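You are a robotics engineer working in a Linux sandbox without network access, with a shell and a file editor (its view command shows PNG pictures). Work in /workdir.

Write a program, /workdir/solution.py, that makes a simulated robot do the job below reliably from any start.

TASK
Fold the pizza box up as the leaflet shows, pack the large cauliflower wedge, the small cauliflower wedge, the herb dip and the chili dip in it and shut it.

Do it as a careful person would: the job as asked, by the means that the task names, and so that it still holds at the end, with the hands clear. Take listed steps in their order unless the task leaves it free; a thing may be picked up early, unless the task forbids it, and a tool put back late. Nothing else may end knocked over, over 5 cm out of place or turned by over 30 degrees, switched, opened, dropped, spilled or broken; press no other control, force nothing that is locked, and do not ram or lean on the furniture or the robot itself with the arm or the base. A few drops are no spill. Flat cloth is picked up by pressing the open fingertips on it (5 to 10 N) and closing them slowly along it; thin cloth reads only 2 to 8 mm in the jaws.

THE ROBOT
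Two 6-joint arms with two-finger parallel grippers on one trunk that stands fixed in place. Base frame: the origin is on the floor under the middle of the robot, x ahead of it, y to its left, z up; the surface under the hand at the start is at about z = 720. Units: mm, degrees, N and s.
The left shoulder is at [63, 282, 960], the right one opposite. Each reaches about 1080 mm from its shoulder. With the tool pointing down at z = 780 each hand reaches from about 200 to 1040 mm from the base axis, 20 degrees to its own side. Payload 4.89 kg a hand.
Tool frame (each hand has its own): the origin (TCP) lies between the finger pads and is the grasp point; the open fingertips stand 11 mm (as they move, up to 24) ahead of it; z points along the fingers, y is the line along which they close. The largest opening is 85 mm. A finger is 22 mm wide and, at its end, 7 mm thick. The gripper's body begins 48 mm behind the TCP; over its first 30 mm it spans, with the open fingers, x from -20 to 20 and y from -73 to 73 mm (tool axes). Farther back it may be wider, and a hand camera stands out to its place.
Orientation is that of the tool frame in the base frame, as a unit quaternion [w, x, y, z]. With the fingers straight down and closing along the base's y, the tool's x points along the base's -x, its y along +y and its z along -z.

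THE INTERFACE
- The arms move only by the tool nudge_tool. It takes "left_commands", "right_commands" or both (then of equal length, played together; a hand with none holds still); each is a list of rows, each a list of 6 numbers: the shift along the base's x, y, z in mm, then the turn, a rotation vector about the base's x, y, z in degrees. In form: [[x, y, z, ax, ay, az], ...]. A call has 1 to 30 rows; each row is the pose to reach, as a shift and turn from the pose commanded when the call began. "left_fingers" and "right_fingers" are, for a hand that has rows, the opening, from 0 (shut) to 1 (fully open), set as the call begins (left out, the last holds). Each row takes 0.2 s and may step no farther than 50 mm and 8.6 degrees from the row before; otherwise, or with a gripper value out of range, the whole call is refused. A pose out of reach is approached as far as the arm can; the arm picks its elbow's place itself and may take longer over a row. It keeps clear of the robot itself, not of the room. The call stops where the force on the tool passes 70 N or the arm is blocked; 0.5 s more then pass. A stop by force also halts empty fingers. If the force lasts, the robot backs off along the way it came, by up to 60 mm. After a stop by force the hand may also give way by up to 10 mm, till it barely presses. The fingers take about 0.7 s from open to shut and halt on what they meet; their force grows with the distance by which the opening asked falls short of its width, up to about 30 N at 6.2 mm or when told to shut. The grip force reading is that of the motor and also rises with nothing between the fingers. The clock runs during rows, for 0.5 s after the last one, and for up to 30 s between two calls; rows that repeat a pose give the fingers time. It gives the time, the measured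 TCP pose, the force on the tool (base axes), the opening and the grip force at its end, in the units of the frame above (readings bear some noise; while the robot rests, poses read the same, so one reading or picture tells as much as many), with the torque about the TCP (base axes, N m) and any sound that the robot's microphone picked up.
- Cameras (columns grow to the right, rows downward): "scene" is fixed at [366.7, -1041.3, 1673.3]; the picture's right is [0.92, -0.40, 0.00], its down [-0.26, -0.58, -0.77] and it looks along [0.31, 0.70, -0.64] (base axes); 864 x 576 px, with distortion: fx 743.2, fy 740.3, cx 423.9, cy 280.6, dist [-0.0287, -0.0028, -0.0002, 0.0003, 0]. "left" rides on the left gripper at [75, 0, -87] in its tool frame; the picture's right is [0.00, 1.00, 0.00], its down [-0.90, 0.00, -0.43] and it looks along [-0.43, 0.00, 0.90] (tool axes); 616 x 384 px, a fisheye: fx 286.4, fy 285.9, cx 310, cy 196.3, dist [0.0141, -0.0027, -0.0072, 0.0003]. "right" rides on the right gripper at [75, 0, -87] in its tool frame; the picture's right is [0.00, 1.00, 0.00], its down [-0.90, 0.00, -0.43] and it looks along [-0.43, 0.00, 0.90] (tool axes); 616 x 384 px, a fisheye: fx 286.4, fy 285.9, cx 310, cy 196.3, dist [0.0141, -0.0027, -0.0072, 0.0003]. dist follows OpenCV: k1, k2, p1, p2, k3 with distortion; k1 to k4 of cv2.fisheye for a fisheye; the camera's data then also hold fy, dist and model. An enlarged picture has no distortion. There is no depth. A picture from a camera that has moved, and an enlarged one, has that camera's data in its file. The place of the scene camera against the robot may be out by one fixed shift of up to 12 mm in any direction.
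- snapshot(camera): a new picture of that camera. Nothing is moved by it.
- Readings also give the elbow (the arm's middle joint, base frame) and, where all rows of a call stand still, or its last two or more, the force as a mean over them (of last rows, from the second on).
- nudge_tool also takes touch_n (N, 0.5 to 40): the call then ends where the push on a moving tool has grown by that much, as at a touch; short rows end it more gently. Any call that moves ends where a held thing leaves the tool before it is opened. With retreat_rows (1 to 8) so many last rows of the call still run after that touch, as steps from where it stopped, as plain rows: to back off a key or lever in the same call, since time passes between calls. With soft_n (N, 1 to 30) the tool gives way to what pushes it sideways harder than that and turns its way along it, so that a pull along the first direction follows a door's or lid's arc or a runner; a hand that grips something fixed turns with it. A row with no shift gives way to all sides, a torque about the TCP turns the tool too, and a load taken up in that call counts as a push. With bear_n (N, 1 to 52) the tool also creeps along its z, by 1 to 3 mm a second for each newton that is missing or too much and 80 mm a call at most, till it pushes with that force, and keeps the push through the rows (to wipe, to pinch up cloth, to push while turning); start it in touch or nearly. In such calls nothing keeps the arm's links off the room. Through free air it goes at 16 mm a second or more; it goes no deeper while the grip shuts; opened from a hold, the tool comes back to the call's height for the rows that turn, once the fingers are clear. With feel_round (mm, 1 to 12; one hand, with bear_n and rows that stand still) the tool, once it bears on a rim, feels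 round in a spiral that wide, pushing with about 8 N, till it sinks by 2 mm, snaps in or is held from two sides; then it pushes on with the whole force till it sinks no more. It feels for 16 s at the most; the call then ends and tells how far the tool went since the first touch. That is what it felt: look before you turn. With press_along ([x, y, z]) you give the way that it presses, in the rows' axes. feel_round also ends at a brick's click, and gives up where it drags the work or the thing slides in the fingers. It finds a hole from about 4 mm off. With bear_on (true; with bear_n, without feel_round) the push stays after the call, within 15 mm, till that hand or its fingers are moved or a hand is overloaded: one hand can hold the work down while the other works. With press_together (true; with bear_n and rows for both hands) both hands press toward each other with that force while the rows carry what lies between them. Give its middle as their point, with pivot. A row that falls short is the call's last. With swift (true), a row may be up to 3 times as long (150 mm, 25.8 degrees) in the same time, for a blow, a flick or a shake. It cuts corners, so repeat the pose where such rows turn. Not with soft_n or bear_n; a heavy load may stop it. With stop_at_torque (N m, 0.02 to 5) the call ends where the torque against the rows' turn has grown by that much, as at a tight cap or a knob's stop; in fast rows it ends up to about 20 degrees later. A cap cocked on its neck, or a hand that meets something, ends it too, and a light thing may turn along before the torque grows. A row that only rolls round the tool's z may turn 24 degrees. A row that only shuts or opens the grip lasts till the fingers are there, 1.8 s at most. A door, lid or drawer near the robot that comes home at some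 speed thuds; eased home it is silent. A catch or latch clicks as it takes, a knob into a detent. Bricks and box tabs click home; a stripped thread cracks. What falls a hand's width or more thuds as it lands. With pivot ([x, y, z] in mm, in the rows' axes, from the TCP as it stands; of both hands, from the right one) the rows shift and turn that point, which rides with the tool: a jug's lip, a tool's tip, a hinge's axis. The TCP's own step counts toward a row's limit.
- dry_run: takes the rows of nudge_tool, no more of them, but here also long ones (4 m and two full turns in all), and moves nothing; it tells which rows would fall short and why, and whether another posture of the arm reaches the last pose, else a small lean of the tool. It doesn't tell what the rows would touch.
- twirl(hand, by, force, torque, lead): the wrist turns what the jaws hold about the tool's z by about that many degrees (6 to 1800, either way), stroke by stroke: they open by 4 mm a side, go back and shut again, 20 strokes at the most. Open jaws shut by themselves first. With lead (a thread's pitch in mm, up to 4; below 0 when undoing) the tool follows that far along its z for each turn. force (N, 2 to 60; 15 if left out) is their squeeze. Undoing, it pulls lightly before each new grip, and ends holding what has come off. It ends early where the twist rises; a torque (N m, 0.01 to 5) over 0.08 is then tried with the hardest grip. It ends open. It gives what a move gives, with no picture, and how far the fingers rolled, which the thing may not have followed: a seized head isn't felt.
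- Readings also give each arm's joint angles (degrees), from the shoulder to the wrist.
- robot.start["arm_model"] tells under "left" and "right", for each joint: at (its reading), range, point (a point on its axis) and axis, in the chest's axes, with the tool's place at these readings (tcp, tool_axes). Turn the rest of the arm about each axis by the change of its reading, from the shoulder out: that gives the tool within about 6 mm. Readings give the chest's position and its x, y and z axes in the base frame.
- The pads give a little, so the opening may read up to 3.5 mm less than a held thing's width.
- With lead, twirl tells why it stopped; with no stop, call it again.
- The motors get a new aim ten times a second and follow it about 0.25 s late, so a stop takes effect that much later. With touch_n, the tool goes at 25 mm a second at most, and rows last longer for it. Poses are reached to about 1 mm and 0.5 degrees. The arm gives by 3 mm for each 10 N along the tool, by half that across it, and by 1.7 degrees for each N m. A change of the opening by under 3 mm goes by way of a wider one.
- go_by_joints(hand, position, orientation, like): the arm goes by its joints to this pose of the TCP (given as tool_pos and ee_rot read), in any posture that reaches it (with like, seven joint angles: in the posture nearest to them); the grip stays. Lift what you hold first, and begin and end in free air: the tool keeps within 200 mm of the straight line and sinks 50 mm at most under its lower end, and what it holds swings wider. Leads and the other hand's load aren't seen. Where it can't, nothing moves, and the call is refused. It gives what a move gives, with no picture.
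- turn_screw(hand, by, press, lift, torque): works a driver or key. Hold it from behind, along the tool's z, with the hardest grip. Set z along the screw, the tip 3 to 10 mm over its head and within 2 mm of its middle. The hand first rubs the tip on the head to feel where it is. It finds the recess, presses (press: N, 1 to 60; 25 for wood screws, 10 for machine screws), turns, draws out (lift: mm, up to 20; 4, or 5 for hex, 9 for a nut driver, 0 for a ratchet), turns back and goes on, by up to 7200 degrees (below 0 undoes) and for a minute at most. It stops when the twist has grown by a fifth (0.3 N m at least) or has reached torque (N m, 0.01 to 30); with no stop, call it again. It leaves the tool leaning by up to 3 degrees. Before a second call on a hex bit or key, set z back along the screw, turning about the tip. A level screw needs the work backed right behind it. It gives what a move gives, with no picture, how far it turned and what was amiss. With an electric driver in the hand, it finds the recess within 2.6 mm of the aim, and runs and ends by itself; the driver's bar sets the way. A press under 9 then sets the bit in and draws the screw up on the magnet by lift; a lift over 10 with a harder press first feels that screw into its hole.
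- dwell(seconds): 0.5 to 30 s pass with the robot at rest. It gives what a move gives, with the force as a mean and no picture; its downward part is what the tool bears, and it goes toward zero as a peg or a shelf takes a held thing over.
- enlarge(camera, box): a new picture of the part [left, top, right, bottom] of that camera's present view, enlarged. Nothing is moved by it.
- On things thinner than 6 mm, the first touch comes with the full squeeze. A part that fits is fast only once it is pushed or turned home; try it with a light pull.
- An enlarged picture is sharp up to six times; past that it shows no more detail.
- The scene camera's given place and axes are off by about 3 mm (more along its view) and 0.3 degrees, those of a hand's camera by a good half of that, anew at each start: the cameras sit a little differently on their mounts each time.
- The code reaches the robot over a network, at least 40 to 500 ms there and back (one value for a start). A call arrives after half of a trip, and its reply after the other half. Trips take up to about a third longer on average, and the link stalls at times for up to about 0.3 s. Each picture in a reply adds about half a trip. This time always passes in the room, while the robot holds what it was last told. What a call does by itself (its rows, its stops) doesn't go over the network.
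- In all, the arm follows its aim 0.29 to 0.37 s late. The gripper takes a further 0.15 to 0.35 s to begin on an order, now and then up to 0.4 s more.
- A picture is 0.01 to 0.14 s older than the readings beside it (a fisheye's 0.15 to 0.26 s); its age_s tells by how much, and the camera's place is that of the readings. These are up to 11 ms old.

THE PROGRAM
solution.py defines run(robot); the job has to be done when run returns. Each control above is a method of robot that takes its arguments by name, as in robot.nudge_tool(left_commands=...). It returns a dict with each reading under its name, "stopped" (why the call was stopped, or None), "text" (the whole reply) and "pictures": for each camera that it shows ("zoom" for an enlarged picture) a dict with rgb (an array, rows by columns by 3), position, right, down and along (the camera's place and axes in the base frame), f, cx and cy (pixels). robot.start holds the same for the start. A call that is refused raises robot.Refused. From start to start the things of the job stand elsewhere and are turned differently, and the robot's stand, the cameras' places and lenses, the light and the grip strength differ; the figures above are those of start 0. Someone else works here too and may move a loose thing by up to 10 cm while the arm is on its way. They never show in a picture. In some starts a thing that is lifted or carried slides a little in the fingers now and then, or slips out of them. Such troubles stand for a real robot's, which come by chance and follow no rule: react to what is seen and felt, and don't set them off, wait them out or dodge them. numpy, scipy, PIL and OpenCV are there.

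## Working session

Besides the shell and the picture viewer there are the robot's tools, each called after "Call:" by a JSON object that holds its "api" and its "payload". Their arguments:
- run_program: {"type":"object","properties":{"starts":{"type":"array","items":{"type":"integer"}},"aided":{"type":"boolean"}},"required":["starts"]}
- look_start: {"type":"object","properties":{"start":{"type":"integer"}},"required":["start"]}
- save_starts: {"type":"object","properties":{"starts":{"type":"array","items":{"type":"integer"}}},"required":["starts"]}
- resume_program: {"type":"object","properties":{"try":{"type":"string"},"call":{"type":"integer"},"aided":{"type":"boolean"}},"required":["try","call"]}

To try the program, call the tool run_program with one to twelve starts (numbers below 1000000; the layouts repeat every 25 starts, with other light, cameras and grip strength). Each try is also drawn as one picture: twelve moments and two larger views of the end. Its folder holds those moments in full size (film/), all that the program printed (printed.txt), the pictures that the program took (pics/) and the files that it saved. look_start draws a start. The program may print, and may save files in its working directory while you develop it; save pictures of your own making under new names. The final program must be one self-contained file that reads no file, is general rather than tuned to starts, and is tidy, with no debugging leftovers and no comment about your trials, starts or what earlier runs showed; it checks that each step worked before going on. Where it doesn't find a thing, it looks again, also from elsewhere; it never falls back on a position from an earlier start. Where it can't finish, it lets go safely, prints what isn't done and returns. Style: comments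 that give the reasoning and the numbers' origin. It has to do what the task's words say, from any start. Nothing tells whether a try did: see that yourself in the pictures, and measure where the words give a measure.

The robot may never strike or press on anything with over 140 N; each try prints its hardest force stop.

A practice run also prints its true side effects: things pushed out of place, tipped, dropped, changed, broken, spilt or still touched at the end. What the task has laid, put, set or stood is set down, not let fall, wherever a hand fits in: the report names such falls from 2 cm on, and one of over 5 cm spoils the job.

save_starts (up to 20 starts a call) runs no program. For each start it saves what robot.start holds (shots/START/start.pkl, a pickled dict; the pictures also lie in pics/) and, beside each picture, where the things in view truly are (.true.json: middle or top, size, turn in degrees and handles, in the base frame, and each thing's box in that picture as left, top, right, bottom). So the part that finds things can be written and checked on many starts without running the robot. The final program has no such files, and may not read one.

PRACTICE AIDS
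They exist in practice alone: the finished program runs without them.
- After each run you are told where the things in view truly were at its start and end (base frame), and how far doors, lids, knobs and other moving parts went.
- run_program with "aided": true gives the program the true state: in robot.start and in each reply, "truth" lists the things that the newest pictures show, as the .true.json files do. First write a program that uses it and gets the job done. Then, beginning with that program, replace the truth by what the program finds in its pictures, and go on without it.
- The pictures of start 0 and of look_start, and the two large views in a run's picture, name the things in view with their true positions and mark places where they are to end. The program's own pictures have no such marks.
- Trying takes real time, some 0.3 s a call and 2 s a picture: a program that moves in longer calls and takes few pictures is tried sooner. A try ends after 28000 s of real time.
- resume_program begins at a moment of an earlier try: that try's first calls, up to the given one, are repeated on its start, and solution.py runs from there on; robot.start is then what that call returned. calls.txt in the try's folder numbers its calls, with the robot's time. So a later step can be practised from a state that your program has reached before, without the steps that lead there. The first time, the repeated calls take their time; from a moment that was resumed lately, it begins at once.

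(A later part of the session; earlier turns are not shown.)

```bash
cd /workdir; ls; wc -l src/* dev/*
```

```text
dev
pics
runs
shots
solution.py
src
start0
   52 src/10_base.py
  320 src/20_vision.py
  118 src/30_arms.py
  494 src/40_job.py
  318 src/50_pack.py
   13 dev/build.py
   24 dev/cam.py
   21 dev/e1.py
   14 dev/e2.py
   22 dev/lay.py
  101 dev/lib.py
    2 dev/mk.sh
   22 dev/mos.py
   10 dev/sheet.py
   71 dev/spy.py
  203 dev/steps.py
   12 dev/tab.py
   23 dev/tc.py
   14 dev/ti.py
   22 dev/tv.py
 1876 total
```

```bash
cd /workdir; cat src/10_base.py src/20_vision.py
```

```text
"""Fold a pizza box from its flat blank, pack two wedges and two dips in it and shut it.

The box frame, in which the folds are planned, lies on the table under the middle of the base
panel: u runs across the blank, away from the robot, v along it toward the front wall (the robot's
left) and z up.  Lengths are in mm, angles in degrees, forces in N.
"""
import cv2
import numpy as np
from scipy.optimize import least_squares
from scipy.spatial.transform import Rotation

TABLE = 720.0   # height of the table top, from the robot's description
CARD = 3.0      # thickness of the card; its creases turn about its middle
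LEFT, RIGHT = 'left', 'right'


class Trouble(Exception):
    """A step did not work, and trying it again did not help."""


def vec(*x):
    return np.array(x, float)


def sin(a):
    return np.sin(np.radians(a))


def cos(a):
    return np.cos(np.radians(a))


def polar(r, a):
    return r * vec(cos(a), sin(a))


def heading(d):
    return float(np.degrees(np.arctan2(d[1], d[0])))


def rot(x, y, z):
    """Rotation matrix of a rotation vector in degrees."""
    return Rotation.from_rotvec(np.radians([x, y, z])).as_matrix()


def turn_between(a, b):
    """Rotation vector, in degrees, that takes orientation a to b."""
    return np.degrees(Rotation.from_matrix(b @ a.T).as_rotvec())


norm = np.linalg.norm


# ------------------------------------------------------------------------- the blank's shape

def mirrored(half):
    return half + [(-u, v) for u, v in half[::-1]]


# name: (parent, a point of the crease, direction from the crease into the panel, outline), all
# on the flat blank.  The sizes were measured on enlarged hand-camera pictures of it.
PANELS = {
    'base': (None, (0, 0), (1, 0), mirrored([(101.5, -106.5), (101.5, 106.5)])),
    'front': ('base', (0, 106.5), (0, 1), mirrored([(103, 106.5), (103, 161.5)])),
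    'top': ('front', (0, 161.5), (0, 1), mirrored([(99.3, 161.5), (99.3, 168)])),
    'inner': ('top', (0, 168), (0, 1), mirrored(
        [(99, 168), (96.4, 221.5), (74, 221.5), (72, 224.5), (41, 224.5), (39, 221.5)])),
    'back': ('base', (0, -106.5), (0, -1), mirrored([(102, -106.5), (102, -161.5)])),
    'lid': ('back', (0, -161.5), (0, -1), mirrored([(98.3, -161.5), (98.3, -364.5)])),
    'flap': ('lid', (0, -364.5), (0, -1), mirrored([(92.5, -364.5), (81.3, -410)])),
}
for s in (-1, 1):
    PANELS['side', s] = ('base', (s * 101.5, 0), (s, 0), [(s * u, v) for u, v in (
        (101.5, -104.3), (156.3, -104.3), (156.3, 104.3), (101.5, 104.3))])
    PANELS['wing', s] = ('lid', (s * 97.5, 0), (s, 0), [(s * u, v) for u, v in (
        (97.5, -167), (106.5, -168.6), (115, -174), (126, -185.6), (135, -200), (144.2, -219),
        (144.2, -338.3), (97.5, -357))])
    for e in (-1, 1):
        PANELS['ear', s, e] = (('side', s), (0, e * 103.3), (0, e), [(s * u, e * v) for u, v in (
            (104.5, 103.3), (154.4, 103.3), (154.4, 143.5), (144.2, 163), (104.5, 163))])


def rim(outline, spacing=6.0):
    """Points all round an outline, with the direction of the edge at each."""
    corners = np.array(outline, float)
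    points, ways = [], []
    for a, b in zip(corners, np.roll(corners, -1, 0)):
        n = int(np.ceil(norm(b - a) / spacing))
        points += [a + (b - a) * k / n for k in range(n)]
        ways += [(b - a) / norm(b - a)] * n
    return np.c_[points, np.zeros(len(points))], np.c_[ways, np.zeros(len(ways))]


RIMS = {name: rim(panel[3]) for name, panel in PANELS.items()}


def placed(place, folds):
    """Each panel's turn and shift from the flat blank to the base frame.

    place is the box's (x, y, yaw); folds gives the angle of each crease that is not flat."""
    frames = {}
    for name, (parent, crease, (du, dv), _) in PANELS.items():
        if parent is None:
            frames[name] = rot(0, 0, place[2]), vec(place[0], place[1], TABLE + CARD / 2)
            continue
        turn, shift = frames[parent]
        if folds.get(name):
            own, at = rot(dv * folds[name], -du * folds[name], 0), vec(*crease, 0)
            turn, shift = turn @ own, shift + turn @ (at - own @ at)
        frames[name] = turn, shift
    return frames


# ------------------------------------------------------------------------- the things to pack

class Item:
    """A thing to pack.  Its place is (x, y, heading): its middle, and where its head points.

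    colour maps log(red / green) and log(green / blue) to 0..1; slot is its (u, v) in the box."""

    def __init__(self, name, length, width, colour, slot):
        self.name, self.width, self.colour, self.slot = name, width, colour, vec(*slot)
        self.round = length == width
        if self.round:
            self.shape = np.array([polar(width / 2, a) for a in range(0, 360, 15)])
            # The pads take a dip by its lid, with their tips above the pan's 6 mm rim.
            self.waist, self.tips, self.least = 0.0, 9.0, 0.5
        else:
            # A thin stem widens to the head; the pads take it where it is widest.
            half = [(-0.5, 0.15), (0.13, 0.49), (0.4, 0.41), (0.5, 0.08)]
            self.shape = np.array(half + [(a, -b) for a, b in half[::-1]]) * (length, width)
            self.waist, self.tips, self.least = 0.15 * length, 4.0, 0.35

    def outline(self, place):
        return self.shape @ rot(0, 0, place[2])[:2, :2].T + place[:2]


def roasted(red, yellow):
    """Cauliflower is yellower than card of the same redness; the lids are far off in redness."""
    return np.clip((yellow - 1.2 * red - 0.02) / 0.12, 0, 1) * (red > -0.05) * (red < 0.45)


def green(red, _):
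    return np.clip((-red - 0.1) / 0.25, 0, 1)


def chili(red, _):
    return np.clip((red - 0.35) / 0.25, 0, 1)


# The slots leave 10 mm or more to the walls, where the lid's wings and flap come down, and room
# for the fingers between the things and for the knuckles between the side walls.
ITEMS = [Item('large cauliflower wedge', 107, 54, roasted, (-35, 27)),
         Item('small cauliflower wedge', 84, 42, roasted, (38, 27)),
         Item('herb dip', 52, 52, green, (-36, -59)),
         Item('chili dip', 52, 52, chili, (36, -55))]


# ------------------------------------------------------------------------- pictures

class View:
    """One picture with its camera's data."""

    def __init__(self, name, picture):
        self.name, self.data = name, picture
        self.axes = np.array([picture['right'], picture['down'], picture['along']], float)
        self.position = np.array(picture['position'], float)
        self.rgb = cv2.GaussianBlur(np.asarray(picture['rgb'], np.float32), (0, 0), 0.7)
        # The ratio of red to blue tells brown card from the grey table in light and in shadow,
        # and a colour cast only adds a constant to its logarithm.  The 8 calms dark pixels.
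        self.logs = np.log(self.rgb + 8)
        self.warmth = np.ascontiguousarray(self.logs[..., 0] - self.logs[..., 2])
        # The black fingers and the corners outside the lens's circle tell nothing.
        bright = self.rgb.max(-1)
        self.lit = (bright > 0.3 * np.percentile(bright, 65)).astype(np.float32)

    def project(self, points, fix):
        """Pixels of points in the base frame.  fix: the camera's shift and turn on its mount."""
        q = ((points - self.position) @ self.axes.T - fix[:3]) @ rot(*fix[3:])
        x, y, z = np.moveaxis(q, -1, 0)
        k = self.data.get('dist')
        if self.data.get('model') == 'fisheye':
            r = np.hypot(x, y) + 1e-9
            t = np.minimum(np.arctan2(r, z), 1.4)
            scale = t * np.polyval([k[3], k[2], k[1], k[0], 1], t * t) / r
        else:
            scale = 1 / np.maximum(z, 1)
            if k is not None:
                scale = scale * (1 + k[0] * np.minimum((x * x + y * y) * scale ** 2, 2))
        f = self.data['f']
        return np.stack([self.data['cx'] + f * x * scale,
                         self.data['cy'] + self.data.get('fy', f) * y * scale], -1)


def sample(image, pixels):
    """An image's values at a 2-D array of pixels; 0 outside it."""
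    p = pixels.astype(np.float32)
    return cv2.remap(image, p[..., 0], p[..., 1], cv2.INTER_LINEAR)


def grid(low, high, cell, z):
    """Points of a level grid; rows run along x and columns along y."""
    x, y = np.meshgrid(np.arange(low[0], high[0], cell), np.arange(low[1], high[1], cell),
                       indexing='ij')
    return np.stack([x, y, np.full(x.shape, z)], -1)


class Eyes:
    """Finds the box by laying the outline of its model on the edges in the pictures."""

    STEP = 0.12    # least fall in warmth across the card's edge; card is 0.35 to 0.6 warmer

    def __init__(self):
        self.fix = {name: np.zeros(6) for name in (LEFT, RIGHT, 'scene')}

    def project(self, view, points):
        return view.project(points, self.fix[view.name])

    def silhouette(self, view, frames):
        mask = np.zeros(view.warmth.shape, np.uint8)
        for name, (turn, shift) in frames.items():
            pixels = self.project(view, RIMS[name][0] @ turn.T + shift)
            cv2.fillPoly(mask, [np.round(pixels * 16).astype(np.int32)], 1, shift=4)
        return mask.astype(np.float32)

    def outline(self, view, frames):
        """Per panel, its rim points that lie on the silhouette: points, pixels, ways out."""
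        mask, found = self.silhouette(view, frames), {}
        for name, (turn, shift) in frames.items():
            way = RIMS[name][1]
            flat = RIMS[name][0] + way
            points = flat @ turn.T + shift
            pixels = self.project(view, points)
            along = self.project(view, points + way @ turn.T) - pixels
            out = along[:, ::-1] * (1, -1) / (norm(along, axis=1)[:, None] + 1e-9)
            cover = sample(mask, pixels[:, None] + out[:, None] * vec(-6, -3, 3, 6)[:, None])
            lean = cover @ vec(1, 1, -1, -1)
            out *= np.sign(lean)[:, None]
            # Of the card's two faces, the one that shows farther out makes the silhouette.
            face = np.sign(((self.project(view, points + turn[:, 2]) - pixels) * out).sum(1))
            flat[:, 2] = face * CARD / 2
            keep = abs(lean) > 1.9
            if keep.any():
                found[name] = flat[keep], self.project(view, flat[keep] @ turn.T + shift), out[keep]
        return found

    def edges(self, view, pixels, out, reach):
        """How far out, within reach, the card's edge lies from each pixel; whether an edge is
        there; whether the spot is in plain view at all."""
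        t = np.arange(-reach - 1.5, reach + 1.6, 0.5)
        line = pixels[:, None] + out[:, None] * t[:, None]
        warm, lit = sample(view.warmth, line), sample(view.lit, line) > 0.5
        fall = (warm[:, :-6] - warm[:, 6:]) * lit[:, :-6] * lit[:, 6:]
        t = t[3:-3]
        best = np.argmax(np.minimum(fall, 0.3 + 0.1 * fall) * (1 - 0.3 * (t / reach) ** 2), 1)
        steep = np.maximum(warm[:, 2:-4] - warm[:, 4:-2], 0) ** 2 * (abs(t - t[best, None]) <= 2)
        offset = steep @ t / (steep.sum(1) + 1e-9)
        middle = len(t) // 2
        return offset, fall.max(1) > self.STEP, lit[:, middle] & lit[:, middle + 6]

    def fit(self, views, place, folds, free=(), cameras=(), reaches=(14, 9, 5, 3)):
        """Refine the box's place, the angles of the free creases and the named cameras' mounts.

        Returns the place, the folds and, per panel, (points on an edge, points in view)."""
        def unpack(x):
            for i, name in enumerate(cameras):
                self.fix[name] = x[3 + len(free) + 6 * i:][:6].copy()
            return placed(x[:3], {**folds, **dict(zip(free, x[3:]))})

        def misses(x):
            frames = unpack(x)
            rows = [(x - start) / spread]
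            for view, flats, targets, outs in matches:
                points = np.vstack([p @ frames[n][0].T + frames[n][1] for n, p in flats])
                rows.append(((self.project(view, points) - targets) * outs).sum(1))
            return np.concatenate(rows)

        start = np.r_[place, [folds[n] for n in free], np.zeros(6 * len(cameras))]
        # The mounts are off by about 2 mm and 0.2 degrees (robot's description).  Neighbouring
        # edge points share their errors, so these count about three times as much as one point.
        spread = np.r_[[300] * 3, [10] * len(free), ([0.7] * 3 + [0.07] * 3) * len(cameras)]
        x = start.copy()
        for reach in reaches:
            frames, matches, tally = unpack(x), [], {n: np.zeros(2, int) for n in PANELS}
            for view in views:
                flats, targets, outs = [], [], []
                for name, (flat, pixels, out) in self.outline(view, frames).items():
                    offset, edge, plain = self.edges(view, pixels, out, reach)
                    tally[name] += (edge & plain & (abs(offset) < 2)).sum(), plain.sum()
                    flats.append((name, flat[edge]))
                    targets.append((pixels + out * offset[:, None])[edge])
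                    outs.append(out[edge])
                if flats:
                    matches.append((view, flats, np.vstack(targets), np.vstack(outs)))

            def loss(z, n=len(x), soft=(reach / 4) ** 2):
                """Cauchy loss on the edges, against false ones; plain squares on the priors."""
                rho = np.array([soft * np.log1p(z / soft), 1 / (1 + z / soft), 0 * z])
                rho[:2, :n] = z[:n], np.ones(n)
                return rho

            x = least_squares(misses, x, loss=loss, max_nfev=12, xtol=1e-5).x
        unpack(x)
        return x[:3], {**folds, **dict(zip(free, x[3:]))}, tally

    def search(self, views, folds, near):
        """The box's rough place anywhere on the table, by sliding its shape over the warmth."""
        cell, low = 5.0, vec(100, -1100)
        ground = grid(low, (1500, 900), cell, TABLE + CARD)
        total, count = np.zeros(ground.shape[:2], np.float32), 0.01
        for view in views:
            pixels = self.project(view, ground)
            warm, lit = sample(view.warmth, pixels), sample(view.lit, pixels) > 0.5
            total += np.clip(warm - np.percentile(warm[lit], 25), 0, 0.4) * lit
            count = count + lit
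        warmth, eye, best = (total / count).astype(np.float32), views[0].position, (0, near)
        for yaw in range(-48, 49, 3):
            shape = np.zeros((140, 200), np.uint8)
            for name, (turn, shift) in placed((*near[:2], yaw), folds).items():
                p = RIMS[name][0] @ turn.T + shift - eye
                p = eye + p * (TABLE + CARD - eye[2]) / p[:, 2:]
                corners = (p[:, 1::-1] - near[1::-1]) / cell + (100, 70)
                cv2.fillPoly(shape, [np.round(corners).astype(np.int32)], 1)
            ring = cv2.dilate(shape, np.ones((11, 11), np.uint8)) - shape
            pattern = (shape / shape.sum() - ring / ring.sum()).astype(np.float32)
            _, score, _, at = cv2.minMaxLoc(cv2.matchTemplate(warmth, pattern, cv2.TM_CCORR))
            if score > best[0]:
                best = score, vec(*(low + cell * vec(at[1] + 70, at[0] + 100)), yaw)
        return best[1]

    def angle(self, views, place, folds, name, angles):
        """Which of these angles of one crease makes the outline lie best on the edges."""
        def score(a):
            frames, points = placed(place, {**folds, name: a}), 0
            for view in views:
                for _, pixels, out in self.outline(view, frames).values():
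                    offset, edge, plain = self.edges(view, pixels, out, 3)
                    points += np.where(edge, np.exp(-(offset / 2.5) ** 2), -0.5)[plain].sum()
            return points

        return max(angles, key=score)

    def spot(self, view, item, low, high, z, others=()):
        """Where the item lies between two corners of a level plane: (x, y, heading), or None.

        others: outlines of things already found, which are left out."""
        cell = max(1.0, norm(high - low) / 400)
        half = int(68 / cell)
        pixels = self.project(view, grid(low, high, cell, z))
        seen = view.logs[view.lit > 0]
        logs = sample(view.logs, pixels) - np.median(seen - seen[:, 1:2], 0)
        colour = item.colour(logs[..., 0] - logs[..., 1], logs[..., 1] - logs[..., 2])
        colour = (colour * sample(view.lit, pixels)).astype(np.float32)
        for outline in others:
            cv2.fillPoly(colour, [np.round((outline - low)[:, ::-1] / cell).astype(np.int32)], 0)
        colour = np.pad(colour, half)

        def match(a):
            """Much colour within the outline and little in a band round it make a good score."""
            shape = np.zeros((2 * half + 1,) * 2, np.uint8)
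            corners = item.outline((0, 0, a))[:, ::-1] / cell + half
            cv2.fillPoly(shape, [np.round(corners * 16).astype(np.int32)], 1, shift=4)
            ring = (cv2.distanceTransform(1 - shape, cv2.DIST_L2, 3) < 9 / cell) - 1.0 * shape
            pattern = (shape / shape.sum() - ring / ring.sum()).astype(np.float32)
            _, score, _, at = cv2.minMaxLoc(cv2.matchTemplate(colour, pattern, cv2.TM_CCORR))
            return score, at[::-1], a

        score, at, a = max(map(match, [0] if item.round else range(0, 360, 10)))
        if not item.round:
            score, at, a = max(map(match, np.arange(a - 6, a + 7, 1.5)))
        return vec(*(low + cell * vec(*at)), a) if score > item.least else None
```

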